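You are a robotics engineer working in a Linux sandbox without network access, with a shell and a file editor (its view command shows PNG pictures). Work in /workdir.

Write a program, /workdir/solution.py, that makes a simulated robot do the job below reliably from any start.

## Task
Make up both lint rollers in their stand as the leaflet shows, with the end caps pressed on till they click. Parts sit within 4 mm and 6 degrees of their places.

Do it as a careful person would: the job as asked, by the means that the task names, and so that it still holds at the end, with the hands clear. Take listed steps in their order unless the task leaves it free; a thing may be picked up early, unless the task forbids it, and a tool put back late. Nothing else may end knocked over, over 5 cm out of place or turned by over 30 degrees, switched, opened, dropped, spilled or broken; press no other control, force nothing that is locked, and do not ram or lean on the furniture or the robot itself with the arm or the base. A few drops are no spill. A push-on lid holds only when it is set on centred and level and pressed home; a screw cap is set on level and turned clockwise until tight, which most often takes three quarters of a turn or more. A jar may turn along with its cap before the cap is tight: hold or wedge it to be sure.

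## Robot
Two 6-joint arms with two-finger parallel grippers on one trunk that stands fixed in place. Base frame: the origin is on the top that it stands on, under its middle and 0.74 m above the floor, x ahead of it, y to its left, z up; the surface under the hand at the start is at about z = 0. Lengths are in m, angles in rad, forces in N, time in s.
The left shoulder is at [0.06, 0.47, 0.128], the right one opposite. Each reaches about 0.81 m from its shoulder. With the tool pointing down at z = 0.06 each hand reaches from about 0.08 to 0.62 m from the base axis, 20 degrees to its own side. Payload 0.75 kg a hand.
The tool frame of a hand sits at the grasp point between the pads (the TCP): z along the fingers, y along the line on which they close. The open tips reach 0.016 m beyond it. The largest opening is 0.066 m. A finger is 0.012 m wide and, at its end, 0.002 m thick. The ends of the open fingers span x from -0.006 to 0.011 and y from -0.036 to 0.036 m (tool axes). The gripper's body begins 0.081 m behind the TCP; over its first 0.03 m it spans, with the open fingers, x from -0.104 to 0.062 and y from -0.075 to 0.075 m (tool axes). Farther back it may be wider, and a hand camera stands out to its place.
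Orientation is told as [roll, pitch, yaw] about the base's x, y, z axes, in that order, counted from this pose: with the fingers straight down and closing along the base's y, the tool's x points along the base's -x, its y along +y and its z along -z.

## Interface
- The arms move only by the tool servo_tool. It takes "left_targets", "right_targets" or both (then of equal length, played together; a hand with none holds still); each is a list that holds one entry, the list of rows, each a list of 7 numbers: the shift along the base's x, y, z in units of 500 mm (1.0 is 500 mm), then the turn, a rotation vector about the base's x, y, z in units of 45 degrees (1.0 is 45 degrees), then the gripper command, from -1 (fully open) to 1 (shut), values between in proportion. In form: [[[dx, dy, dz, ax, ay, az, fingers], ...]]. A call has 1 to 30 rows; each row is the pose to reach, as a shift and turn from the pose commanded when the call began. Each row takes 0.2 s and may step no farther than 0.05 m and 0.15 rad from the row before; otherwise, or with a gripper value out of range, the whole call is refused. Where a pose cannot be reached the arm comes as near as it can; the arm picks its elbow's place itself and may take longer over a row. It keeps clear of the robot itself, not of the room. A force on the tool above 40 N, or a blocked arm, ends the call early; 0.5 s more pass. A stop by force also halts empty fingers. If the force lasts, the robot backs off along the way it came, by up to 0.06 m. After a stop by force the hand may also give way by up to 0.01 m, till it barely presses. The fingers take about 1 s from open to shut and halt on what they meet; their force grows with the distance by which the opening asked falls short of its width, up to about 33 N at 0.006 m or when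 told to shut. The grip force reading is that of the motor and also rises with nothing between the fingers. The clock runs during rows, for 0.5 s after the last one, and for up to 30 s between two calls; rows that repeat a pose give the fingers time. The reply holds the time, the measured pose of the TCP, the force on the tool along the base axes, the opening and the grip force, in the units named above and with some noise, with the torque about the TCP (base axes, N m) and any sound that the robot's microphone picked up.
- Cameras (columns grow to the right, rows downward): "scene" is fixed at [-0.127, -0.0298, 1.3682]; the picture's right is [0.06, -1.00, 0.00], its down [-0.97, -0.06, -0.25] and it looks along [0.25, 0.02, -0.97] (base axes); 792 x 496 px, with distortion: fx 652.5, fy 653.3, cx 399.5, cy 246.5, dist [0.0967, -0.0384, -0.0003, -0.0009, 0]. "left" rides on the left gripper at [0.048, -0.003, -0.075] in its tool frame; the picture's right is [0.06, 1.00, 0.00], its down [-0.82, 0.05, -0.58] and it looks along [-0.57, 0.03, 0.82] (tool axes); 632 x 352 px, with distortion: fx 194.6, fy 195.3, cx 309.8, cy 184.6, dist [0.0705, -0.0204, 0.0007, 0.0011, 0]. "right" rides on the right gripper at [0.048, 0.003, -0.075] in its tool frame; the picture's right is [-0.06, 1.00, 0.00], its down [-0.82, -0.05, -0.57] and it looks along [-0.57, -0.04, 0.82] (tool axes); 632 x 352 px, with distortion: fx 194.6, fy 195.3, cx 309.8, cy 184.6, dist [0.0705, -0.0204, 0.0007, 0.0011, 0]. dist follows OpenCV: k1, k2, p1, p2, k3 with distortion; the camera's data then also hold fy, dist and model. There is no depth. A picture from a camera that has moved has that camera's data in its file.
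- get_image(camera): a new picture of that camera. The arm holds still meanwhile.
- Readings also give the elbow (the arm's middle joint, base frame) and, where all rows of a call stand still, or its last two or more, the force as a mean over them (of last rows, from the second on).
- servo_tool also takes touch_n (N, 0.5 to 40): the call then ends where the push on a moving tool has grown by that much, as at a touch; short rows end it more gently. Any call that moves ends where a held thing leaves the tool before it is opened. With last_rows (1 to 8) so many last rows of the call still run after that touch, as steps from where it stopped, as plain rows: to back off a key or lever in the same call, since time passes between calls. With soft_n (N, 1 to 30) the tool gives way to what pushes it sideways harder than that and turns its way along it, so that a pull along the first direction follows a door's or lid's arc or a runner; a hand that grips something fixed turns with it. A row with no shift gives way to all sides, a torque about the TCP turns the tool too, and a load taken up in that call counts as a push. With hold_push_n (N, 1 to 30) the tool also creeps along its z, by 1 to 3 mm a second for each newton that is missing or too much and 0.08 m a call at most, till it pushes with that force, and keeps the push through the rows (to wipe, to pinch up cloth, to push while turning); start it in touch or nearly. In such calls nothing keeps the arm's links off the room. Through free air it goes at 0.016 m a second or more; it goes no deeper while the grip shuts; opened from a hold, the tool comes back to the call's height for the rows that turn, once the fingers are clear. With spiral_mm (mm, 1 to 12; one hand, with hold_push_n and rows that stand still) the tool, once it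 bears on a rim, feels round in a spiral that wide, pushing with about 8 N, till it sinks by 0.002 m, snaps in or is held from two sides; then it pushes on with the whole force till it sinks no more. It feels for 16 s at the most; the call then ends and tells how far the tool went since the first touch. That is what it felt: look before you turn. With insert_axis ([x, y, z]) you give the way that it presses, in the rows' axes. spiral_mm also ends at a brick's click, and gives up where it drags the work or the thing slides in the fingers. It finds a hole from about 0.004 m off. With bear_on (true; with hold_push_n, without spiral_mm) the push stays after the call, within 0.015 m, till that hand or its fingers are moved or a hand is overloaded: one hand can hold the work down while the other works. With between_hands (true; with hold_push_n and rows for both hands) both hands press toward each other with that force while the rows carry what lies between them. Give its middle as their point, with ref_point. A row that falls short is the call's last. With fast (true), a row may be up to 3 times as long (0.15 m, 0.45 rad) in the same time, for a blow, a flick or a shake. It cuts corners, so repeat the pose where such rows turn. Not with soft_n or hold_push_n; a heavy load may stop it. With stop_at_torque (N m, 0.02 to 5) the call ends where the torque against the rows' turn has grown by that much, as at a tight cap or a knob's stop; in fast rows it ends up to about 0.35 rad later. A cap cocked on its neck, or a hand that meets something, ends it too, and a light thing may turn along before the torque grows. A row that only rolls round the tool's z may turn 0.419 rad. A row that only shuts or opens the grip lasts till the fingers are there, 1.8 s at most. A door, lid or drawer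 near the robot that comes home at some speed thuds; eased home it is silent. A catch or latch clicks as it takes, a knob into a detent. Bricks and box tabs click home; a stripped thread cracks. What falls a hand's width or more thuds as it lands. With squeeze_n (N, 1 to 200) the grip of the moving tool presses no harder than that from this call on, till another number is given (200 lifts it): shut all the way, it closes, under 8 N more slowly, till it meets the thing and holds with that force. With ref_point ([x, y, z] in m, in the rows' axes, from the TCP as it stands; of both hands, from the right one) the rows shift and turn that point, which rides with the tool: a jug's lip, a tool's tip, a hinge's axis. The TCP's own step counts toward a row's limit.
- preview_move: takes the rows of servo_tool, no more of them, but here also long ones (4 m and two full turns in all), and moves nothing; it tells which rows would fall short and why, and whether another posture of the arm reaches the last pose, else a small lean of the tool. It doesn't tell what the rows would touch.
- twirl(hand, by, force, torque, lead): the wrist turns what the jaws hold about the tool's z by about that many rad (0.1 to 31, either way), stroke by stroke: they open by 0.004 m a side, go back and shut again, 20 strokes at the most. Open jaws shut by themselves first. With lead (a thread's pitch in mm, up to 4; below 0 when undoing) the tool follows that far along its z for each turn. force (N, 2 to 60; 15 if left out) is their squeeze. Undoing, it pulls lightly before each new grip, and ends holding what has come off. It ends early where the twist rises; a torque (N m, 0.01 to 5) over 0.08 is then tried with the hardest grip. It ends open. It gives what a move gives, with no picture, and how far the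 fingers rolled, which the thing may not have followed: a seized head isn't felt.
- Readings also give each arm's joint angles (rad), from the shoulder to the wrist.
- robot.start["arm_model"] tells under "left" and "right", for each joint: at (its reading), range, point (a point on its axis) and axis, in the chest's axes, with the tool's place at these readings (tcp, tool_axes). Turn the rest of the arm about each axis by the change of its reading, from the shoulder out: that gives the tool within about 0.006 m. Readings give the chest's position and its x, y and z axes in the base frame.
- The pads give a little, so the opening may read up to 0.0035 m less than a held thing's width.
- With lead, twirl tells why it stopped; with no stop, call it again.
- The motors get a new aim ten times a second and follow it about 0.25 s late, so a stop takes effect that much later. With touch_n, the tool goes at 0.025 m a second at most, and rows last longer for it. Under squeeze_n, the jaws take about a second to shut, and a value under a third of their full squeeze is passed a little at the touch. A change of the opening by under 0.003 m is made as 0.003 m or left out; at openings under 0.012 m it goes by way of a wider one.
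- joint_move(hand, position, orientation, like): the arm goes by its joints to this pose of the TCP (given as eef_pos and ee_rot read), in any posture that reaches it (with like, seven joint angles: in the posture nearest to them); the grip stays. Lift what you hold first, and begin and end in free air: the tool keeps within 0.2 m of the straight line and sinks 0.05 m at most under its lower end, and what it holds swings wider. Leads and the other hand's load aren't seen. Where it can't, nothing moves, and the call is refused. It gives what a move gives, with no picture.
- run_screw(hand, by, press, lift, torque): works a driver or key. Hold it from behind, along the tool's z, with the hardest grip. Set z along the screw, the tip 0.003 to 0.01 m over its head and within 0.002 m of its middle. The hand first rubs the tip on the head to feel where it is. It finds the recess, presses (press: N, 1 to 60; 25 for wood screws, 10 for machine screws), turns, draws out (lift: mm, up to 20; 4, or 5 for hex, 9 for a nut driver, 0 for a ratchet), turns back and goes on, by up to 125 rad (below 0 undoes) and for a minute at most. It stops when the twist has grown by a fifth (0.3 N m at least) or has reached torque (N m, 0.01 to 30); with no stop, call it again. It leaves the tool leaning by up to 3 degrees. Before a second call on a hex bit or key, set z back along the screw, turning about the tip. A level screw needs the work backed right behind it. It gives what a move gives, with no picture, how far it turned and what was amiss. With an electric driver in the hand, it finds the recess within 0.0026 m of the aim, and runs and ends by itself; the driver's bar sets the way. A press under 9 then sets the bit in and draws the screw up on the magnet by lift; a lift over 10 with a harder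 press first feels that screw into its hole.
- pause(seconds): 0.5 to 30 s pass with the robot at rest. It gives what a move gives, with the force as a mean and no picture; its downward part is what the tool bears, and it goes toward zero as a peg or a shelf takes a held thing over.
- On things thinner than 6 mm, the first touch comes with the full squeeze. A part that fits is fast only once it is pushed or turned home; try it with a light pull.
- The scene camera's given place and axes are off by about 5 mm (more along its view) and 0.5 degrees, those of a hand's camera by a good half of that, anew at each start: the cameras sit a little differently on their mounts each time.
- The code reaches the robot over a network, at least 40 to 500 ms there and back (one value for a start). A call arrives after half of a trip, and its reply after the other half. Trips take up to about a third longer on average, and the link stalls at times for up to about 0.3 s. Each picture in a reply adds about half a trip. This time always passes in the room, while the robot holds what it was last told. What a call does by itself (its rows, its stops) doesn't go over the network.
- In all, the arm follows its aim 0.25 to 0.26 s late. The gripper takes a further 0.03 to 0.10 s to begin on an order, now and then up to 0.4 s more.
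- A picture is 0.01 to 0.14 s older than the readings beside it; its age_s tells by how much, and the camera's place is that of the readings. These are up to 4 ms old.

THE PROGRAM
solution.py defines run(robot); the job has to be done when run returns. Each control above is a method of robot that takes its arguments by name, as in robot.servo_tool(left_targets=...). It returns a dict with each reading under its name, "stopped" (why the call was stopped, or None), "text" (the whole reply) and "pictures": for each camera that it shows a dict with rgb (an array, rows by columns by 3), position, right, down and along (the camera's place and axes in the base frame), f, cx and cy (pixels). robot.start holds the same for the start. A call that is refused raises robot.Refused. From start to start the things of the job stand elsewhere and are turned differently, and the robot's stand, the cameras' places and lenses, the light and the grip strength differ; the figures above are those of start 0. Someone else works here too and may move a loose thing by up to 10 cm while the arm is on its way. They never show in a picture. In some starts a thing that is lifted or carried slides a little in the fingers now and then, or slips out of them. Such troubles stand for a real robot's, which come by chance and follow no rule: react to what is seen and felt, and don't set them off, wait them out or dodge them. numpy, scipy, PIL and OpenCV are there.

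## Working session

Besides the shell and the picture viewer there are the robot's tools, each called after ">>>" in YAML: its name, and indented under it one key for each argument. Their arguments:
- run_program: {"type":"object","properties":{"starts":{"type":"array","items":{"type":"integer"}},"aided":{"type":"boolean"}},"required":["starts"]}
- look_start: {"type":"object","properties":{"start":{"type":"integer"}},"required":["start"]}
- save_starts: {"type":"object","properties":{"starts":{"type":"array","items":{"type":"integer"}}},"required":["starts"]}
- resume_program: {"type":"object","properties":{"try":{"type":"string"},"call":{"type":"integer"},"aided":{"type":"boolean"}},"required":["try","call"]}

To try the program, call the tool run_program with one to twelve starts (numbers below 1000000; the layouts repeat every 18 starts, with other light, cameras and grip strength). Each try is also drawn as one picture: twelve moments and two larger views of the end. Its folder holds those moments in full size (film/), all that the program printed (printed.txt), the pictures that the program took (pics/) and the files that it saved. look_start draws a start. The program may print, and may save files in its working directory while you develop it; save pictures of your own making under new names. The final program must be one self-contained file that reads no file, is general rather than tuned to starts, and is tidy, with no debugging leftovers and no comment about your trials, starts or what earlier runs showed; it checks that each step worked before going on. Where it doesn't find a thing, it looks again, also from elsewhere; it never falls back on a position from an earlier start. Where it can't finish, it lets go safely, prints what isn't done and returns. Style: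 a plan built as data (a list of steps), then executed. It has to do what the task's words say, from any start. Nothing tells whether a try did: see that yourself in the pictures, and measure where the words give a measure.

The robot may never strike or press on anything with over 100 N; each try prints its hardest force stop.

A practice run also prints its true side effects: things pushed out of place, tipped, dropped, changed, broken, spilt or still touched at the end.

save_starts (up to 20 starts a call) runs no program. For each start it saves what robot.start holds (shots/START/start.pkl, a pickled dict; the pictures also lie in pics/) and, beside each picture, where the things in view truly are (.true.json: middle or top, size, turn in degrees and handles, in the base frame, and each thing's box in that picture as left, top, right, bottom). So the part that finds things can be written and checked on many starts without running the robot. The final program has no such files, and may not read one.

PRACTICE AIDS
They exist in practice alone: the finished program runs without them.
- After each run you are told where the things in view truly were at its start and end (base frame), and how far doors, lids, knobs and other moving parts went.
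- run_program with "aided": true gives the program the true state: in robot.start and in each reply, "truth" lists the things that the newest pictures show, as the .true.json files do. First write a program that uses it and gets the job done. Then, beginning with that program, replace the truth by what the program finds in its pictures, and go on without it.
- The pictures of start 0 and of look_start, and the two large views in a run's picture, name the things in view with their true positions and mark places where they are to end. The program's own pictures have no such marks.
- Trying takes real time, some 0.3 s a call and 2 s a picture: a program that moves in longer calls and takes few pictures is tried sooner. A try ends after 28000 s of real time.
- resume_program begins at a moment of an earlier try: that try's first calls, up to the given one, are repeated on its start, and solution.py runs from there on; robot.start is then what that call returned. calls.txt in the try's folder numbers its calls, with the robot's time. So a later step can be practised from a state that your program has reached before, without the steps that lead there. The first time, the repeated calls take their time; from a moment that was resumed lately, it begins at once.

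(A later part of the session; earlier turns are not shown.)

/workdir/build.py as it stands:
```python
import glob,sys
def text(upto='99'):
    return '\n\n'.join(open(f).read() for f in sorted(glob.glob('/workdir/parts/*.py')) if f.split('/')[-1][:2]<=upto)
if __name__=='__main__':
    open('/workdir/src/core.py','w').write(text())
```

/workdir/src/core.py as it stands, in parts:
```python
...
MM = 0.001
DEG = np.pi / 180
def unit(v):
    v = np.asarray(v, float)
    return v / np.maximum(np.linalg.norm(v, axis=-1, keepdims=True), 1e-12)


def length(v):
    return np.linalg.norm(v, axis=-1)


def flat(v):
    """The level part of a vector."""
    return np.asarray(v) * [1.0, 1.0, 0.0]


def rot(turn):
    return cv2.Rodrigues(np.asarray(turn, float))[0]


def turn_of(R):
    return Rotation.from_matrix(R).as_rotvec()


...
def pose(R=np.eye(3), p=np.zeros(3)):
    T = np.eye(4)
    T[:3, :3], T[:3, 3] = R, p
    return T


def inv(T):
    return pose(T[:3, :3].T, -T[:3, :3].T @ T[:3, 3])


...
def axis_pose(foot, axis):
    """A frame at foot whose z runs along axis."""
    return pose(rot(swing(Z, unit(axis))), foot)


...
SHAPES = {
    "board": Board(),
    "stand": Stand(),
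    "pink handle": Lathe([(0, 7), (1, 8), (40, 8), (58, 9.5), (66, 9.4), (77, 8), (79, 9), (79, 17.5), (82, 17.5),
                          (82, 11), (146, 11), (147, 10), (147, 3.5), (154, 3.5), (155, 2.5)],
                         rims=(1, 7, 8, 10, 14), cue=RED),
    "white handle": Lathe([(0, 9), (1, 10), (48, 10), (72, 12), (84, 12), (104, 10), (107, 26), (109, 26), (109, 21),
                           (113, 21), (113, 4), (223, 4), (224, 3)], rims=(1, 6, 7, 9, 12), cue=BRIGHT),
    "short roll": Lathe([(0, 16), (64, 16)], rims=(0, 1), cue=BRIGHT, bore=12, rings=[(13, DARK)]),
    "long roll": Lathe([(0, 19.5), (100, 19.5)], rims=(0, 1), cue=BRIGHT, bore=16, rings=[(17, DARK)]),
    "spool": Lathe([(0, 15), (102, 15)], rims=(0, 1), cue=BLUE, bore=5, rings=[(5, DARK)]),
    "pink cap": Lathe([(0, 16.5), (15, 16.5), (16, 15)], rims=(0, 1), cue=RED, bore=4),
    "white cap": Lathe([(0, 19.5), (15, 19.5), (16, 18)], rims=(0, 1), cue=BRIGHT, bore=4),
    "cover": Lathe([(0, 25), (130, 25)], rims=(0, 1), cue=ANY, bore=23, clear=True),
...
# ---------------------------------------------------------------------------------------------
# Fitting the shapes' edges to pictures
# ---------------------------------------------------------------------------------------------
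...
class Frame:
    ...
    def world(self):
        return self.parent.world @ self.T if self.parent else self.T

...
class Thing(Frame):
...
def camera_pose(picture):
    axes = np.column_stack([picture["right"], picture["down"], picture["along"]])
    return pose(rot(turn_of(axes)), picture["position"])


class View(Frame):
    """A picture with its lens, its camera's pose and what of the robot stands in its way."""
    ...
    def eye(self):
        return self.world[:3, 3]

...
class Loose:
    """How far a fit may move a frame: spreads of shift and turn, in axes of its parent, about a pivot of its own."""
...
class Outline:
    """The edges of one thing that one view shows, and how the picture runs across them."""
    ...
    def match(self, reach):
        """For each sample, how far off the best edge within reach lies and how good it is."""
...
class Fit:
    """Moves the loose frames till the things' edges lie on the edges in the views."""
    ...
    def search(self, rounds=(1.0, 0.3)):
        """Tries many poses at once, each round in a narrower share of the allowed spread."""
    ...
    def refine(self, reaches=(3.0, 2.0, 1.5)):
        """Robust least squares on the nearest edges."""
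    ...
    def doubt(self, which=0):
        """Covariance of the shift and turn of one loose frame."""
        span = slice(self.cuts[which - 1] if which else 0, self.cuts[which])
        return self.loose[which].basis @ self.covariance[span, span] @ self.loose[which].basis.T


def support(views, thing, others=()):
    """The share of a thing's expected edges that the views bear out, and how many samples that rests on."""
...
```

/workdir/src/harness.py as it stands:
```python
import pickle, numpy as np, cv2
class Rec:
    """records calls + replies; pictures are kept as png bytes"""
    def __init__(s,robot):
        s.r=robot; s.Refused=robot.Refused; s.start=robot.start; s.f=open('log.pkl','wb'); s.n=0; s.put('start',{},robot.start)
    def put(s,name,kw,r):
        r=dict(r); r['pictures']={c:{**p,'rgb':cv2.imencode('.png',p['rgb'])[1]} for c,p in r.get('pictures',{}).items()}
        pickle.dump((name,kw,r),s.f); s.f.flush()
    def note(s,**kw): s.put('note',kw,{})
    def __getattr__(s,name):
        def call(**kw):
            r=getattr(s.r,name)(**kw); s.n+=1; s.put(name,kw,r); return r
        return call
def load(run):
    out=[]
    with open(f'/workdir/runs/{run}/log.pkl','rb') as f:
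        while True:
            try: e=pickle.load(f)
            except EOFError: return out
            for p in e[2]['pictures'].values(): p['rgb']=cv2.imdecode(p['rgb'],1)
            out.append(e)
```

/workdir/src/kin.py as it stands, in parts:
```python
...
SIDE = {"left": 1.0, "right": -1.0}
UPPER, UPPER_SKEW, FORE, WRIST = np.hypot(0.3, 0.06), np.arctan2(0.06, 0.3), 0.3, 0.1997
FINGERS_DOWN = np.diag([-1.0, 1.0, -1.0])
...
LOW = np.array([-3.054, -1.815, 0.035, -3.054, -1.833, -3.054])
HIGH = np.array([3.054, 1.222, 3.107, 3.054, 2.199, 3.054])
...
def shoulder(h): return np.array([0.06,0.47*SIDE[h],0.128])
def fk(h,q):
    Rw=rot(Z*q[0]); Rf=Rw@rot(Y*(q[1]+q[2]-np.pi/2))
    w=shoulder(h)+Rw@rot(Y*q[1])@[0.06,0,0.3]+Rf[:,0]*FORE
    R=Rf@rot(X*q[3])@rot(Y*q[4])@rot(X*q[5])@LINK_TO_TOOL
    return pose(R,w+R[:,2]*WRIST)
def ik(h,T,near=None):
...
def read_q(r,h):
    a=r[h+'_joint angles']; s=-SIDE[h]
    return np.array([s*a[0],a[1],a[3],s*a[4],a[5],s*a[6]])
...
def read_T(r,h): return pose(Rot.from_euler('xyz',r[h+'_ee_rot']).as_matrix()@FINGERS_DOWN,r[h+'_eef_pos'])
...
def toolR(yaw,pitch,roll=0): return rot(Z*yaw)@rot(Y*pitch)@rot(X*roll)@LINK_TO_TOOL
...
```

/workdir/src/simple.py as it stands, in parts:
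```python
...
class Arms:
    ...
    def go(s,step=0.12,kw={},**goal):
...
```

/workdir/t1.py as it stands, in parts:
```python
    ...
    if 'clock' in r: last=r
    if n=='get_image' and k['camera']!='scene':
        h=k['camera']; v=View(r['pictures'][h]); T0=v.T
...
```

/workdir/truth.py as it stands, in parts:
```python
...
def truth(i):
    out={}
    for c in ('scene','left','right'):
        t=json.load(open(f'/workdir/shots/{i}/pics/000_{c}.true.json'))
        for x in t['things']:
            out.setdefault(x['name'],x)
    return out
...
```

View /workdir/pics/a.png

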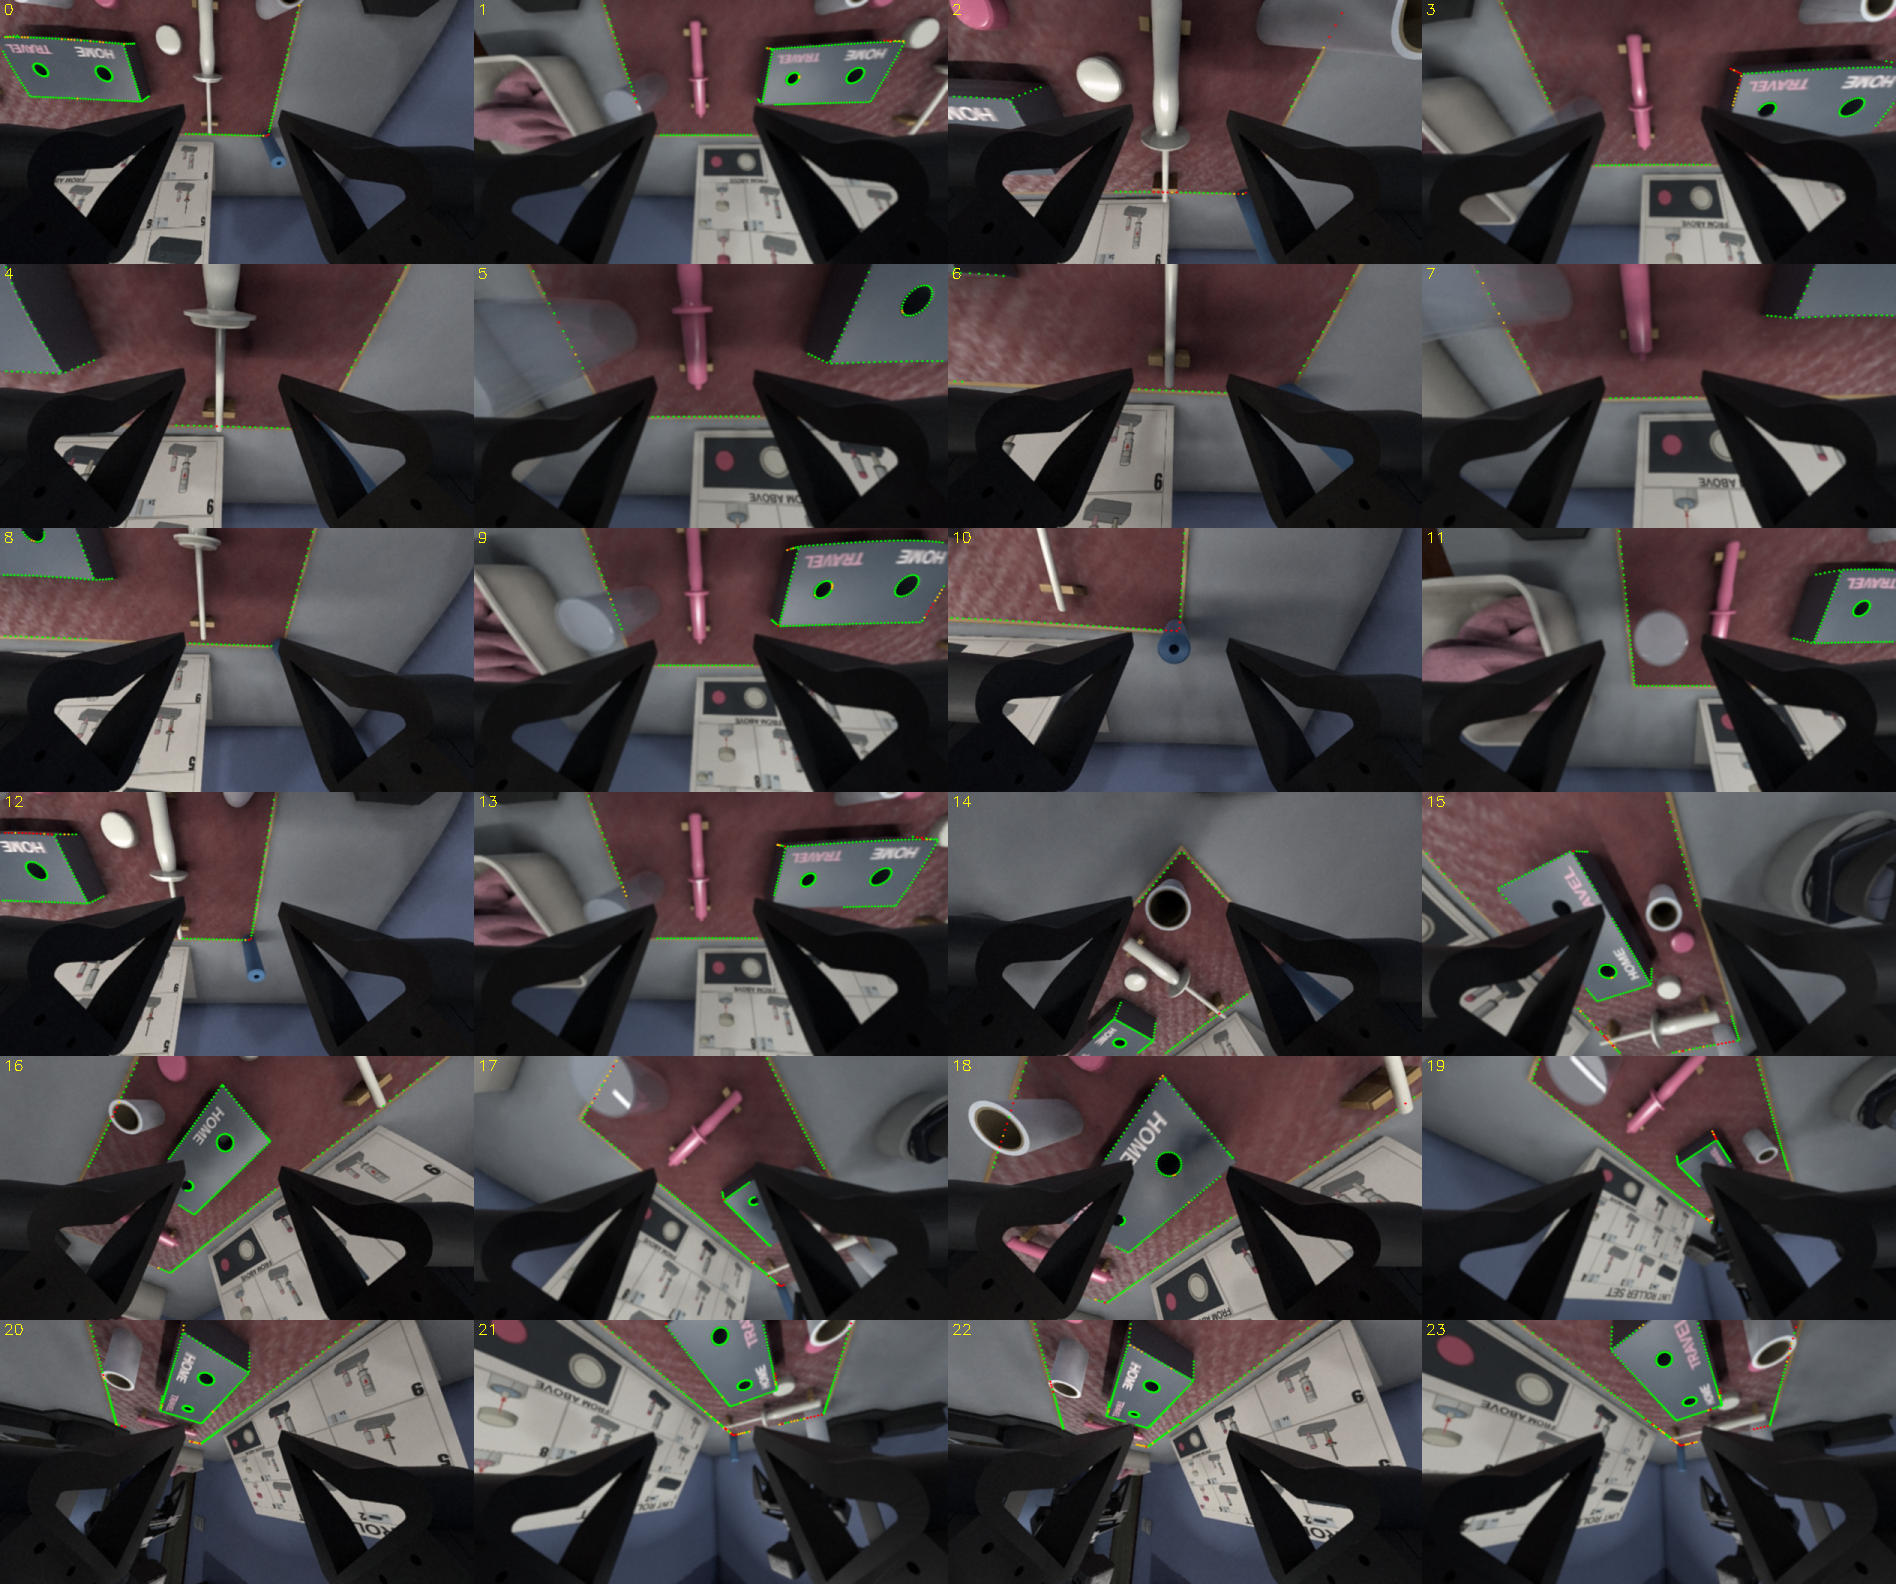

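```bash
cd /workdir; cat > src/shapefit.py <<'E'
from core import *
def true_thing(x):
    names={'pink roller handle':'pink handle','white roller handle':'white handle','short sticky roll':'short roll','long sticky roll':'long roll','blue spool':'spool','clear roller cover':'cover','pink end cap':'pink cap','white end cap':'white cap','roller stand':'stand','red felt board':'board'}
    if x['name'] not in names: return None
    n=names[x['name']]; c=np.array(x['centre'])
    if n=='board': return Thing(n,pose(rot(Z*(x['yaw']+90)*DEG),flat(c)))
    if n=='stand': return Thing(n,pose(rot(Z*(x['yaw']+90)*DEG),c-Z*.023))
    ax=Z if x['tilt']<45 else rot(Z*(x['yaw']+90)*DEG)@X
    return Thing(n,axis_pose(c-ax*SHAPES[n].height/2,ax))
def rls(A,b,w):
    x=np.zeros(A.shape[1])
    for s in (2,1,.7,.5,.5):
        ww=w/(1+((b-A@x)/s)**2)**2; H=A.T*ww@A+np.eye(len(x))/(.003**2); x=np.linalg.solve(H,A.T*ww@b)
    return x*1000,np.sqrt(np.diag(np.linalg.inv(H)))*1000
def report(name,pairs):
    R=[]
    for v,t,others in pairs:
        o=Outline(v,t,others)
        if len(o.local): R.append(np.column_stack([o.local,o.pull@t.world[:3,:3],*o.match(2.0)]))
    if not R: return
    R=np.vstack(R); P,G,d,w=R[:,:3],R[:,3:6],R[:,6],R[:,7]; sh=SHAPES[name]; print(name)
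    if name in('board','stand'):
        hx,hy=sh.felt if name=='board' else sh.half
        for k,h in ((0,hx),(1,hy)):
            for s in (1,-1):
                m=np.isclose(P[:,k],s*h)&np.isclose(P[:,2],sh.height); print('  side',k,s,*rls(np.c_[G[m,k]*s,G[m,2]],d[m],w[m]))
        if name=='stand':
            for n,(y,r) in sh.holes.items():
                m=length(P[:,:2]-[0,y])<.015; rad=unit(flat(P[m]-[0,y,0])); print('  ',n,*rls(np.c_[G[m,:2],(G[m]*rad).sum(1)],d[m],w[m]))
        return
    r=length(P[:,:2]); gr=(G*unit(flat(P))).sum(1); used=np.zeros(len(P),bool)
    for z0,r0 in [sh.outline[k] for k in sh.rims]+[(z,a*MM) for a,_ in sh.rings for z in (0,sh.height)]:
        m=np.isclose(P[:,2],z0)&np.isclose(r,r0); used|=m
        if m.sum()>5: print('  rim z=%.1f r=%.1f'%(z0*1000,r0*1000),'dz,dr',*rls(np.c_[G[m,2],gr[m]],d[m],w[m]),m.sum())
    for a,b in sh.bands:
        out=[]
        zs=np.linspace(a[0],b[0],max(2,int((b[0]-a[0])/.012)+2))
        for z0,z1 in zip(zs,zs[1:]):
            m=~used&(P[:,2]>z0)&(P[:,2]<z1)
            if m.sum()>3: out.append('%.0f:%.2f'%(P[m,2].mean()*1000,r[m].mean()*1000+rls(gr[m,None],d[m],w[m])[0][0]))
        print('  flank',*out)
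E
cat > t2.py <<'E'
import sys,time,pickle; sys.path.insert(0,'src')
from harness import *; from viz import *; import kin; from truth import *
from shapefit import *
np.set_printoptions(precision=2,suppress=True,linewidth=170)
reg=pickle.load(open('reg.pkl','rb')); allp=[]; out={}
for run in reg:
  L=load(run); things=[t for t in map(true_thing,truth(0).values()) if t]; views=[]
  P=[r['pictures'][k['camera']] for n,k,r in L if n=='get_image' and k['camera']!='scene']
  for p,g in zip(P,reg[run]):
    v=View(p); v.T=g[1]; v.g=g
    m=np.ones((352,632),np.uint8); cv2.fillPoly(m,[np.array([(0,160),(250,135),(252,160),(185,352),(0,352)]),np.array([(632,175),(370,135),(366,160),(430,352),(632,352)])],0); v.free=m>0
    if np.sqrt(np.trace(g[4][:3,:3]))<.005: views.append(v)
  parts=[t for t in things if t.name not in('board','stand')]
  for t in parts: Fit(views,[t],[Loose(t,.002,(1*DEG if 'handle' in t.name else 0))],things).search().refine()
  f=Fit(views,things,[Loose(v,.004,1*DEG) for v in views]+[Loose(t,.002,1*DEG) if 'handle' in t.name else Loose(t,.002,0) for t in parts]).refine()
  for t in parts: print(t.name,t.middle*1000,t.axis*57.3,support(views,t,things))
  allp+=[(v,t,things) for v in views for t in things]
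  out[run]=[(v.g[0],v.T,v.g[2],v.g[3],f.doubt(i)) for i,v in enumerate(views)]
pickle.dump(out,open('reg2.pkl','wb'))
for n in SHAPES: report(n,[p for p in allp if p[1].name==n])
E
python3 t2.py
```

```text
pink handle [ 260.72 -231.61   29.91] [57.3  -0.1  -0.22] (0.656585175975243, 2086)
short roll [169.63 -39.54  40.62] [ 0.   0.  57.3] (0.7097705791942179, 1047)
white handle [265.31 169.46  38.19] [57.3  -0.11  0.35] (0.6976061701703359, 2753)
spool [397.87 307.83  57.93] [ 0.   0.  57.3] (0.7268821673156758, 575)
long roll [157.67 263.72  59.46] [ 0.   0.  57.3] (0.7700395714186027, 617)
cover [ 279.25 -321.51   71.55] [ 0.   0.  57.3] (0.4311822406951613, 903)
pink cap [165.32  27.74  15.17] [ 0.   0.  57.3] (0.6569407036424932, 206)
white cap [214.93 107.    15.26] [ 0.   0.  57.3] (0.7776811400457483, 402)
pink handle [ 260.46 -231.52   29.82] [57.3  -0.11 -0.5 ] (0.6783458125479627, 2081)
short roll [169.65 -39.45  40.81] [ 0.   0.  57.3] (0.7849038315807866, 1020)
white handle [265.34 169.32  37.97] [57.3  -0.16  0.21] (0.6945652369650352, 2955)
spool [397.92 308.    57.81] [ 0.   0.  57.3] (0.7773493002665804, 583)
long roll [157.67 263.64  59.35] [ 0.   0.  57.3] (0.7941979746152775, 607)
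cover [ 279.15 -321.24   71.47] [ 0.   0.  57.3] (0.47651082794111005, 896)
pink cap [165.31  27.67  15.21] [ 0.   0.  57.3] (0.6819415767630232, 185)
white cap [215.   106.82  15.59] [ 0.   0.  57.3] (0.7122324130795692, 578)
board
  side 0 1 [-0.13  0.2 ] [0.12 0.15]
  side 0 -1 [-0.05  0.03] [0.1  0.27]
  side 1 1 [ 0.24 -0.14] [0.1  0.17]
  side 1 -1 [ 0.3  -0.19] [0.14 0.21]
stand
  side 0 1 [-0.22 -0.22] [0.07 0.14]
  side 0 -1 [-0.22  0.69] [0.03 0.17]
  side 1 1 [0.22 0.01] [0.05 0.06]
  side 1 -1 [-0.32  0.18] [0.06 0.08]
   HOME [ 0.07 -0.23 -0.05] [0.05 0.05 0.03]
   TRAVEL [ 0.04 -0.46 -0.12] [0.05 0.06 0.04]
pink handle
  rim z=1.0 r=8.0 dz,dr [ 0.62 -2.59] [0.15 0.49] 182
  rim z=79.0 r=17.5 dz,dr [-0.2  -0.59] [0.06 0.18] 725
  rim z=82.0 r=17.5 dz,dr [ 0.18 -0.22] [0.08 0.2 ] 452
  rim z=146.0 r=11.0 dz,dr [ 0.54 -0.75] [0.23 0.26] 330
  rim z=155.0 r=2.5 dz,dr [1.57 1.06] [0.5  0.93] 184
  flank 6:7.63 15:7.62 26:7.91 36:7.85
  flank 44:7.90 54:8.84
  flank 62:9.33
  flank 72:8.29
  flank 78:9.61
  flank 80:17.53
  flank 87:10.79 98:10.79 108:10.82 120:10.87 130:10.65 141:10.68
  flank 151:3.79
white handle
  rim z=1.0 r=10.0 dz,dr [ 0.59 -1.78] [0.24 0.48] 108
  rim z=107.0 r=26.0 dz,dr [-0.45 -0.27] [0.06 0.1 ] 983
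  rim z=109.0 r=26.0 dz,dr [ 0.07 -0.19] [0.06 0.12] 702
  rim z=113.0 r=21.0 dz,dr [ 0.95 -1.05] [0.08 0.22] 535
  rim z=224.0 r=3.0 dz,dr [ 1.2  -0.96] [0.53 0.79] 149
  flank 7:10.05 19:10.04 30:10.12 42:10.05
  flank 52:10.17 60:10.93 68:11.75
  flank 78:11.90
  flank 89:11.29 100:9.87
  flank 106:17.37
  flank 108:25.93
  flank 111:21.65
  flank 119:3.87 130:3.79 141:3.85 152:3.86 162:3.85 173:3.84 184:3.92 195:3.88 206:3.87 217:3.87
short roll
  rim z=0.0 r=16.0 dz,dr [-0.26  0.13] [0.34 0.15] 256
  rim z=64.0 r=16.0 dz,dr [0.01 0.14] [0.06 0.04] 721
  rim z=64.0 r=13.0 dz,dr [-0.05 -0.41] [0.09 0.06] 581
  flank 5:16.18 16:16.18 26:16.17 38:16.14 48:16.10 58:16.00
long roll
  rim z=0.0 r=19.5 dz,dr [-0.07  0.07] [0.32 0.12] 197
  rim z=100.0 r=19.5 dz,dr [ 0.09 -0.  ] [0.08 0.05] 352
  rim z=100.0 r=17.0 dz,dr [-0.3  -0.23] [0.11 0.07] 248
  flank 6:19.66 17:19.60 27:19.58 38:19.57 50:19.60 61:19.59 73:19.55 83:19.49 94:19.49
spool
  rim z=0.0 r=15.0 dz,dr [ 1.97 -1.23] [1.1  0.79] 28
  rim z=102.0 r=15.0 dz,dr [-0.3   0.11] [0.16 0.13] 351
  rim z=102.0 r=5.0 dz,dr [ 1.59 -0.87] [0.19 0.15] 111
  flank 5:14.68 16:14.80 28:14.77 40:14.86 51:14.85 62:14.78 74:14.73 86:14.72 97:14.87
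pink cap
  rim z=15.0 r=16.5 dz,dr [ 0.02 -0.11] [0.13 0.07] 340
  flank 4:16.45 11:16.37
white cap
  rim z=0.0 r=19.5 dz,dr [ 1.04 -0.07] [0.45 0.2 ] 159
  rim z=15.0 r=19.5 dz,dr [ 0.14 -0.3 ] [0.11 0.06] 737
  flank 4:19.58 11:19.16
cover
  rim z=130.0 r=25.0 dz,dr [ 0.22 -0.21] [0.12 0.05] 881
  flank 6:25.05 17:25.06 29:25.08 41:25.04 53:25.12 65:25.15 77:24.90 89:24.85 101:24.94 113:24.91 124:24.93
```

```bash
cd /workdir; cat > t3.py <<'E'
import sys,time,pickle; sys.path.insert(0,'src')
import kin
from core import *
np.set_printoptions(precision=1,suppress=True,linewidth=170)
reg=pickle.load(open('reg2.pkl','rb'))
def chain(h,q):
    R0=rot(Z*q[0]); s=kin.shoulder(h); e=s+R0@rot(Y*q[1])@[.06,0,.3]; Rf=R0@rot(Y*(q[1]+q[2]-np.pi/2)); w=e+Rf[:,0]*.3
    R4=Rf@rot(X*q[3]); T=kin.fk(h,q)
    return np.array([s,s,e,w,w,w]),np.array([Z,R0[:,1],R0[:,1],Rf[:,0],R4[:,1],T[:3,2]]),T
def tau(h,q):
    P,A,T=chain(h,q); M=[((P[1]+P[2])/2,.8,1),((P[2]+P[3])/2,.85,2),(P[3]+T[:3,2]*.08-T[:3,0]*.01,.75,5)]
    return np.array([sum(m*9.81*A[j]@np.cross(c-P[j],-Z) for c,m,k in M if j<=k) for j in range(6)])
for run in reg:
  for h in ('left','right'):
    D=[g for g in reg[run] if g[0]==h]; B={}; ys=[]; Ws=[]; qs=[]
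    for _,T,T0,last,C in D:
        q=kin.read_q(last,h); P,A,Tt=chain(h,q); c=T0[:3,3]; qs.append(q)
        J=np.vstack([np.cross(A,c-P).T,A.T]); t=tau(h,q)
        cx=np.cross(np.eye(3),c-kin.shoulder(h)).T
        for k,v in dict(off=J*.02,flex=(J*t*[0,.005,.005,.02,.02,.02])[:,1:],play=(J*np.tanh(t/.05))[:,1:]*.01,mount=np.kron(np.diag([.003,.005]),Tt[:3,:3]),base=np.block([[np.eye(3)*.003,cx*.005],[np.zeros((3,3)),np.eye(3)*.005]]),
            links=np.vstack([np.array([P[2]-P[1],P[3]-P[2]]).T*.005,np.zeros((3,2))]),gain=J*q*.01).items(): B.setdefault(k,[]).append(v)
        ys.append(np.r_[T[:3,3]-c,turn_of(T[:3,:3]@T0[:3,:3].T)]); Ws.append(np.linalg.inv(np.linalg.cholesky(C+np.diag([.0003]*3+[.001]*3)**2)))
    print(run,h,len(D))
    for use in (['off','mount'],['off','mount','flex'],['off','mount','play'],['off','mount','flex','play'],['off','mount','flex','play','base'],['off','mount','flex','play','gain'],list(B)):
        H=[np.hstack([B[k][i] for k in use]) for i in range(len(D))]
        A=np.vstack([W@a for W,a in zip(Ws,H)]); b=np.hstack([W@y for W,y in zip(Ws,ys)])
        x=np.linalg.solve(A.T@A+np.eye(A.shape[1]),A.T@b); r=np.array([y-a@x for y,a in zip(ys,H)])
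        print('  ',use,'chi %.2f'%np.std(b-A@x),r.std(0)*1000)
        if len(use)==4: print('      off',x[:6]*20,'mount',x[6:9]*3,x[9:12]*5,'flex',x[12:17]*[5,5,20,20,20],'play',x[17:]*10)
E
python3 t3.py
```

```text
004_start0 left 21
   ['off', 'mount'] chi 2.01 [0.9 1.4 1.  3.8 3.8 2. ]
   ['off', 'mount', 'flex'] chi 1.87 [0.8 1.4 0.8 4.2 3.3 2. ]
   ['off', 'mount', 'play'] chi 1.98 [0.9 1.4 1.  3.8 3.8 2.1]
   ['off', 'mount', 'flex', 'play'] chi 1.86 [0.8 1.4 0.8 4.1 3.4 2.1]
      off [15.7  4.6 -9.7 -1.3 21.4 12.2] mount [ 0.   1.3 -4.1] [4.8 1.1 0.6] flex [-0.6  4.5 -2.9 -3.2  0.5] play [ 1.1 -2.4 -1.4 -0.5  3.1]
   ['off', 'mount', 'flex', 'play', 'base'] chi 0.73 [0.5 0.6 0.7 1.6 1.5 1.4]
   ['off', 'mount', 'flex', 'play', 'gain'] chi 1.82 [0.8 1.4 0.8 4.  3.3 2. ]
   ['off', 'flex', 'play', 'mount', 'base', 'links', 'gain'] chi 0.70 [0.5 0.6 0.7 1.6 1.5 1.5]
004_start0 right 22
   ['off', 'mount'] chi 1.57 [1.1 1.1 0.9 3.5 4.7 1.4]
   ['off', 'mount', 'flex'] chi 1.46 [1.  1.2 0.8 3.6 4.5 1.4]
   ['off', 'mount', 'play'] chi 1.55 [1.1 1.1 0.9 3.8 4.4 1.4]
   ['off', 'mount', 'flex', 'play'] chi 1.45 [1.  1.2 0.8 3.8 4.4 1.3]
      off [ -8.4  11.2 -31.1  -8.7  42.4 -25.1] mount [-0.1  0.3 -0.3] [-5.9  0.2 -1. ] flex [-0.3  6.8 -3.8 -8.2 -0.9] play [ 2.8 -7.8  0.2  1.4 -0.3]
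   ['off', 'mount', 'flex', 'play', 'base'] chi 0.80 [0.8 0.9 0.7 2.7 2.9 1.2]
   ['off', 'mount', 'flex', 'play', 'gain'] chi 1.36 [1.  1.2 0.8 3.8 4.  1.4]
   ['off', 'flex', 'play', 'mount', 'base', 'links', 'gain'] chi 0.77 [0.8 0.9 0.6 2.7 2.7 1.2]
004_start18 left 21
   ['off', 'mount'] chi 1.69 [0.8 1.2 0.9 3.1 2.7 1.7]
   ['off', 'mount', 'flex'] chi 1.58 [0.7 1.2 0.8 3.2 2.6 1.7]
   ['off', 'mount', 'play'] chi 1.67 [0.8 1.2 1.  3.  2.9 1.7]
   ['off', 'mount', 'flex', 'play'] chi 1.56 [0.7 1.2 0.8 3.1 2.7 1.7]
      off [13.3  5.3 -6.6 -2.1 22.2  9.8] mount [ 3.3 -1.6 -4.2] [5.4 1.5 1.5] flex [-0.6  3.2 -2.4 -1.9  0.4] play [ 1.3 -1.7 -1.1 -1.   2.9]
   ['off', 'mount', 'flex', 'play', 'base'] chi 0.75 [0.5 0.5 0.7 1.4 1.7 1.4]
   ['off', 'mount', 'flex', 'play', 'gain'] chi 1.54 [0.7 1.2 0.8 3.2 2.7 1.7]
   ['off', 'flex', 'play', 'mount', 'base', 'links', 'gain'] chi 0.72 [0.5 0.5 0.7 1.4 1.7 1.4]
004_start18 right 22
   ['off', 'mount'] chi 1.65 [1.1 1.2 0.8 4.  3.8 1.5]
   ['off', 'mount', 'flex'] chi 1.58 [1.  1.3 0.7 4.1 3.6 1.5]
   ['off', 'mount', 'play'] chi 1.63 [1.  1.2 0.8 4.3 3.6 1.5]
   ['off', 'mount', 'flex', 'play'] chi 1.56 [1.  1.2 0.7 4.2 3.6 1.4]
      off [-10.1  12.5 -27.2  -7.8  41.8 -24.8] mount [ 0.  -0.6 -2. ] [-9.5  0.1 -1.5] flex [-0.3  5.3 -2.8 -7.3 -1. ] play [ 3.1 -6.8  0.7  1.   3.2]
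   ['off', 'mount', 'flex', 'play', 'base'] chi 0.75 [0.8 0.9 0.6 2.7 2.1 1.5]
   ['off', 'mount', 'flex', 'play', 'gain'] chi 1.46 [1.  1.2 0.7 4.3 3.  1.6]
   ['off', 'flex', 'play', 'mount', 'base', 'links', 'gain'] chi 0.72 [0.7 0.9 0.6 2.7 1.9 1.5]
```

```bash
cd /workdir
cat > t4.py <<'E'
import sys,time,pickle; sys.path.insert(0,'src')
from harness import *
exec(open('t3.py').read().split('for run in reg')[0])
np.set_printoptions(precision=2,suppress=True,linewidth=170)
for run in reg:
  L=load(run)
  for h in ('left','right'):
    R=[]; prev=None; M=[]
    for i,(n,k,r) in enumerate(L):
        if r.get('stopped'): break
        if 'clock' in r: last=r
        if n=='get_image' and k['camera']==h: C=inv(kin.read_T(last,h))@camera_pose(r['pictures'][h]); M.append(np.r_[C[:3,3],turn_of(C[:3,:3])])
        if n=='note':
            qc=k['qc'][h]; T=kin.read_T(last,h); qr=kin.read_q(last,h); q=kin.ik(h,T,qr); P,A,_=chain(h,q); J=np.vstack([np.cross(A,T[:3,3]-P).T,A.T])
            if prev is not None and abs(q[4])>.5: R.append((q-qc,q-prev,tau(h,q),J.T@np.r_[last[h+'_ft_force'],last[h+'_torque']],q-qr))
            prev=q
    e,d,g,t,dq=np.array(R).transpose(1,0,2)
    print(run,h,len(e),'mount sd',np.std(M,0)*1000,'ik-read',dq.mean(0)*1000,dq.std(0)*1000)
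    for j in range(6):
        m=np.abs(d[:,j])>.01; s=np.sign(d[m,j])
        A=np.c_[g[m,j],-s,-s*np.abs(g[m,j]),np.ones(m.sum())]; x=np.linalg.solve(A.T@A+np.diag([.01,.01,.05,1e3]),A.T@e[m,j]*1000)
        B=np.c_[t[:,j],g[:,j]]; y=np.linalg.lstsq(B,e[:,j]*1000,rcond=1e-6)[0]
        print('  j',j,'e=sag*g-s*(b+c|g|)',x,'res %.1f'%np.std(e[m,j]*1000-A@x),'| e=a*t+b*g',y,'res %.1f'%np.std(e[:,j]*1000-B@y),'g',np.r_[g[:,j].min(),g[:,j].max()], 'tfric %.2f'%np.mean(-s*t[m,j]))
E
python3 t4.py
```

```text
004_start0 left 38 mount sd [0.62 0.29 0.46 1.7  1.66 1.42] ik-read [-0.09 -1.45  1.88  0.06 -0.8  -0.83] [1.   0.71 0.93 1.27 0.98 1.45]
  j 0 e=sag*g-s*(b+c|g|) [0.   3.62 0.   0.  ] res 3.3 | e=a*t+b*g [5.65 0.  ] res 4.3 g [0. 0.] tfric 0.21
  j 1 e=sag*g-s*(b+c|g|) [ 3.54 10.74  1.73  0.01] res 4.5 | e=a*t+b*g [7.75 1.97] res 10.1 g [2.57 7.55] tfric 1.61
  j 2 e=sag*g-s*(b+c|g|) [2.17 5.74 0.22 0.  ] res 4.7 | e=a*t+b*g [2.63 1.99] res 4.9 g [3.13 3.9 ] tfric 2.14
  j 3 e=sag*g-s*(b+c|g|) [14.71  3.51  0.42  0.03] res 3.0 | e=a*t+b*g [-0.06 16.44] res 4.4 g [-0.42  0.27] tfric -0.03
  j 4 e=sag*g-s*(b+c|g|) [ 6.28  4.36  4.62 -0.02] res 3.2 | e=a*t+b*g [-0.46  3.84] res 5.8 g [-0.27  0.39] tfric 0.06
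  j 5 e=sag*g-s*(b+c|g|) [-6.63  2.86  2.43  0.  ] res 4.3 | e=a*t+b*g [  30.49 -209.94] res 4.7 g [-0.01  0.02] tfric 0.02
004_start0 right 40 mount sd [0.43 0.38 0.47 2.16 1.54 1.34] ik-read [-0.08 -1.53  1.89 -0.07 -0.94  0.78] [0.88 0.9  0.96 1.35 0.91 1.6 ]
  j 0 e=sag*g-s*(b+c|g|) [ 0.    3.26  0.   -0.  ] res 3.7 | e=a*t+b*g [5.99 0.  ] res 4.4 g [0. 0.] tfric 0.21
  j 1 e=sag*g-s*(b+c|g|) [3.37 5.01 2.71 0.01] res 3.5 | e=a*t+b*g [6.92 2.21] res 10.8 g [2.33 6.65] tfric 1.46
  j 2 e=sag*g-s*(b+c|g|) [ 2.26 15.44 -2.36  0.  ] res 4.0 | e=a*t+b*g [2.91 2.14] res 4.5 g [3.16 3.75] tfric 2.14
  j 3 e=sag*g-s*(b+c|g|) [11.28  1.76  8.61 -0.01] res 3.3 | e=a*t+b*g [5.02 9.02] res 3.8 g [-0.39  0.39] tfric 0.25
  j 4 e=sag*g-s*(b+c|g|) [ 6.62  4.77  4.45 -0.02] res 3.1 | e=a*t+b*g [2.14 7.37] res 5.5 g [-0.27  0.43] tfric 0.73
  j 5 e=sag*g-s*(b+c|g|) [-4.9   3.02 -0.42 -0.01] res 4.7 | e=a*t+b*g [  10.66 -281.03] res 5.5 g [-0.01  0.01] tfric 0.02
004_start18 left 38 mount sd [0.28 0.51 0.43 1.06 1.1  0.74] ik-read [ 0.25 -1.61  2.15  0.15 -1.18 -0.62] [0.7  0.79 1.09 1.2  1.   1.11]
  j 0 e=sag*g-s*(b+c|g|) [0.   4.78 0.   0.03] res 2.9 | e=a*t+b*g [6.83 0.  ] res 4.9 g [0. 0.] tfric 0.24
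  j 1 e=sag*g-s*(b+c|g|) [ 3.54 19.95 -0.69  0.01] res 4.6 | e=a*t+b*g [6.67 2.35] res 10.9 g [2.57 7.64] tfric 1.57
  j 2 e=sag*g-s*(b+c|g|) [ 1.82 21.81 -3.92  0.01] res 7.7 | e=a*t+b*g [2.97 1.55] res 8.6 g [3.12 3.9 ] tfric 2.20
  j 3 e=sag*g-s*(b+c|g|) [20.58  4.08 -9.16  0.01] res 3.4 | e=a*t+b*g [ 4.48 19.3 ] res 4.4 g [-0.41  0.27] tfric -0.01
  j 4 e=sag*g-s*(b+c|g|) [18.6   4.84  5.23 -0.05] res 4.4 | e=a*t+b*g [ 0.26 15.66] res 7.0 g [-0.26  0.4 ] tfric -0.02
  j 5 e=sag*g-s*(b+c|g|) [-9.42  3.71  0.7   0.04] res 5.3 | e=a*t+b*g [  41.12 -199.78] res 5.8 g [-0.02  0.02] tfric 0.03
004_start18 right 39 mount sd [0.44 0.3  0.3  1.91 1.71 1.1 ] ik-read [ 0.01 -1.59  1.88  0.23 -1.13  0.21] [0.73 0.87 0.89 1.55 0.91 1.81]
  j 0 e=sag*g-s*(b+c|g|) [ 0.    3.31  0.   -0.  ] res 3.7 | e=a*t+b*g [8.11 0.  ] res 4.0 g [0. 0.] tfric 0.20
  j 1 e=sag*g-s*(b+c|g|) [3.67 8.91 1.77 0.01] res 2.8 | e=a*t+b*g [7.48 2.4 ] res 9.4 g [2.33 6.69] tfric 1.39
  j 2 e=sag*g-s*(b+c|g|) [ 1.71 10.11 -0.89  0.  ] res 4.0 | e=a*t+b*g [2.7  1.62] res 4.8 g [3.16 3.75] tfric 2.12
  j 3 e=sag*g-s*(b+c|g|) [ 6.4   4.17 -5.05 -0.  ] res 2.7 | e=a*t+b*g [2.93 6.33] res 4.2 g [-0.39  0.39] tfric 0.22
  j 4 e=sag*g-s*(b+c|g|) [11.81  4.84  3.73  0.03] res 4.1 | e=a*t+b*g [ 1.5  10.59] res 6.4 g [-0.27  0.38] tfric 0.70
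  j 5 e=sag*g-s*(b+c|g|) [-9.77  4.37 -1.18 -0.04] res 4.6 | e=a*t+b*g [  45.94 -439.42] res 5.7 g [-0.01  0.01] tfric 0.03
```

```bash
cd /workdir; sed -i 's/np.hypot(0.3, 0.06), np.arctan2(0.06, 0.3)/np.hypot(0.3, 0.05955), np.arctan2(0.05955, 0.3)/; s/@\[0.06,0,0.3\]/@[0.05955,0,0.3]/' src/kin.py; cat > solution.py <<'E'
import sys; sys.path.insert(0,'/workdir/src')
from simple import *
from harness import Rec
D=np.radians
np.set_printoptions(precision=1,suppress=True,linewidth=170,sign=' ')
def run(robot):
    robot=Rec(robot); A=Arms(robot); rng=np.random.default_rng(0); out=open('out.txt','w')
    def Q(h,p,yaw,pitch,roll=0):
        q=ik(h,pose(toolR(D(yaw),D(pitch),D(roll)),p),A.q[h]); assert q is not None and (q>LOW).all() and (q<HIGH).all(),(h,p,q); return q
    def show(tag,h='right'):
        q=ik(h,read_T(A.r,h),A.q[h]); print(tag.ljust(6),(A.q[h]-g)*1000,(q-A.q[h])*1000,A.r[h+'_ft_force'],file=out,flush=True)
    A.go(left=Q('left',(.28,.2,.2),-20,110),right=Q('right',(.28,-.2,.2),20,110))
    for gr in (-1,-.5,0,.5,1):
        A.grip={h:gr for h in SIDE}; A.go(**A.q); A.go(**A.q); print(gr,A.r['left_opening'],A.r['right_opening'],A.r['left_finger_force'])
        for h in SIDE: robot.get_image(camera=h)
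    A.grip={h:-1 for h in SIDE}
    g=Q('right',(.3,-.08,.2),60,55); A.go(right=g); show('go')
    for k in range(4): A.r=robot.pause(seconds=.5*2**k); show('pause')
    for sg in (1,-1):
        for k in range(9):
            A.go(right=A.q['right']+sg*np.array([4,8,6,4,4,4])*.001); show('step')
        A.r=robot.pause(seconds=2); show('pause')
    for sg in (1,-1,1,-1):
        A.go(step=.02,right=g+sg*.06); show('slow');  A.r=robot.pause(seconds=1); show('pause')
    A.go(right=Q('right',(.28,-.1,.25),60,55))
    A.go(left=Q('left',(.28,.12,.30),-90,50))
    for yaw in (0,90,180):
        A.go(right=Q('right',(.28,-.12,.17),yaw,90)); robot.get_image(camera='left'); robot.get_image(camera='scene')
E
```

```text
(no output)
```

>>> run_program:
  starts: [6,8]
  aided: true

```text
start 6: the program ran to its end; ended at 88 s after 67 calls; force stops 0; side effects: none; picture: runs/005_start6/film.png
truly, at the start (base frame, m): pink roller handle middle [0.362, -0.131, 0.03], turned -90.0 degrees; short sticky roll middle [0.497, -0.167, 0.04], turned -138.0 degrees; white roller handle middle [0.367, 0.269, 0.037], turned -90.0 degrees; blue spool middle [0.462, 0.407, 0.059], turned 116.0 degrees; long sticky roll middle [0.583, 0.347, 0.02], turned 91.0 degrees; clear roller cover middle [0.266, -0.003, 0.073], turned 111.0 degrees; pink end cap middle [0.315, -0.195, 0.016], turned 83.0 degrees; white end cap middle [0.246, 0.372, 0.016], turned -57.0 degrees; roller stand middle [0.365, 0.068, 0.031], turned -90.0 degrees; red felt board middle [0.365, 0.068, 0.019], turned -90.0 degrees; lint roller leaflet middle [0.635, 0.068, 0.133], turned -90.0 degrees
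truly, at the end (base frame, m): pink roller handle middle [0.362, -0.131, 0.03], turned -90.0 degrees; short sticky roll middle [0.497, -0.167, 0.04], turned -138.0 degrees; white roller handle middle [0.367, 0.269, 0.037], turned -90.0 degrees; blue spool middle [0.462, 0.407, 0.059], turned 116.0 degrees; long sticky roll middle [0.583, 0.347, 0.02], turned 91.0 degrees; clear roller cover middle [0.266, -0.003, 0.073], turned 111.0 degrees; pink end cap middle [0.315, -0.195, 0.016], turned 83.0 degrees; white end cap middle [0.246, 0.372, 0.016], turned -57.0 degrees; roller stand middle [0.365, 0.068, 0.031], turned -90.0 degrees; red felt board middle [0.365, 0.068, 0.019], turned -90.0 degrees; pink t-shirt middle [0.434, -0.456, 0.041], its own corners (two of the hem, then the upper outer ends) [[0.515, -0.46, 0.006], [0.429, -0.479, 0.006], [0.413, -0.374, 0.015], [0.492, -0.515, 0.01]], the middle of its top edge [0.339, -0.403, 0.006], 16% lying open; small washing tub middle [0.44, -0.452, 0.045], turned 90.0 degrees; lint roller leaflet middle [0.635, 0.068, 0.133], turned -90.0 degrees
-1 0.066 0.066 0.1
-0.5 0.0499 0.0499 0.0
0 0.0331 0.0331 0.1
0.5 0.017 0.017 0.1
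1 0.0 0.0 16.3

start 8: the program ran to its end; ended at 94 s after 67 calls; force stops 0; side effects: none; picture: runs/005_start8/film.png
truly, at the start (base frame, m): pink roller handle middle [0.313, -0.231, 0.03], turned -90.0 degrees; short sticky roll middle [0.221, -0.112, 0.04], turned 155.0 degrees; white roller handle middle [0.317, 0.169, 0.037], turned -90.0 degrees; blue spool middle [0.228, -0.02, 0.059], turned 97.0 degrees; long sticky roll middle [0.208, 0.061, 0.058], turned 49.0 degrees; clear roller cover middle [0.286, -0.309, 0.073], turned 160.0 degrees; pink end cap middle [0.466, -0.322, 0.013], turned -165.0 degrees; white end cap middle [0.172, -0.043, 0.015], turned -97.0 degrees; roller stand middle [0.315, -0.032, 0.031], turned -90.0 degrees; red felt board middle [0.315, -0.032, 0.019], turned -90.0 degrees; lint roller leaflet middle [0.585, -0.032, 0.133], turned -90.0 degrees; pink t-shirt middle [0.384, -0.556, 0.041], its own corners (two of the hem, then the upper outer ends) [[0.465, -0.56, 0.006], [0.379, -0.579, 0.006], [0.364, -0.474, 0.015], [0.442, -0.615, 0.01]], the middle of its top edge [0.289, -0.503, 0.006], 16% lying open; small washing tub middle [0.39, -0.552, 0.045], turned 90.0 degrees
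truly, at the end (base frame, m): pink roller handle middle [0.313, -0.231, 0.03], turned -90.0 degrees; short sticky roll middle [0.221, -0.112, 0.04], turned 155.0 degrees; white roller handle middle [0.317, 0.169, 0.037], turned -90.0 degrees; blue spool middle [0.228, -0.02, 0.059], turned 97.0 degrees; long sticky roll middle [0.208, 0.061, 0.058], turned 49.0 degrees; clear roller cover middle [0.286, -0.309, 0.073], turned 160.0 degrees; pink end cap middle [0.466, -0.322, 0.013], turned -165.0 degrees; white end cap middle [0.172, -0.043, 0.015], turned -97.0 degrees; roller stand middle [0.315, -0.032, 0.031], turned -90.0 degrees; red felt board middle [0.315, -0.032, 0.019], turned -90.0 degrees; lint roller leaflet middle [0.585, -0.032, 0.133], turned -90.0 degrees
-1 0.066 0.066 0.0
-0.5 0.0502 0.0502 0.1
0 0.033 0.033 0.1
0.5 0.0158 0.0172 0.0
1 0.0 0.0 26.4
```

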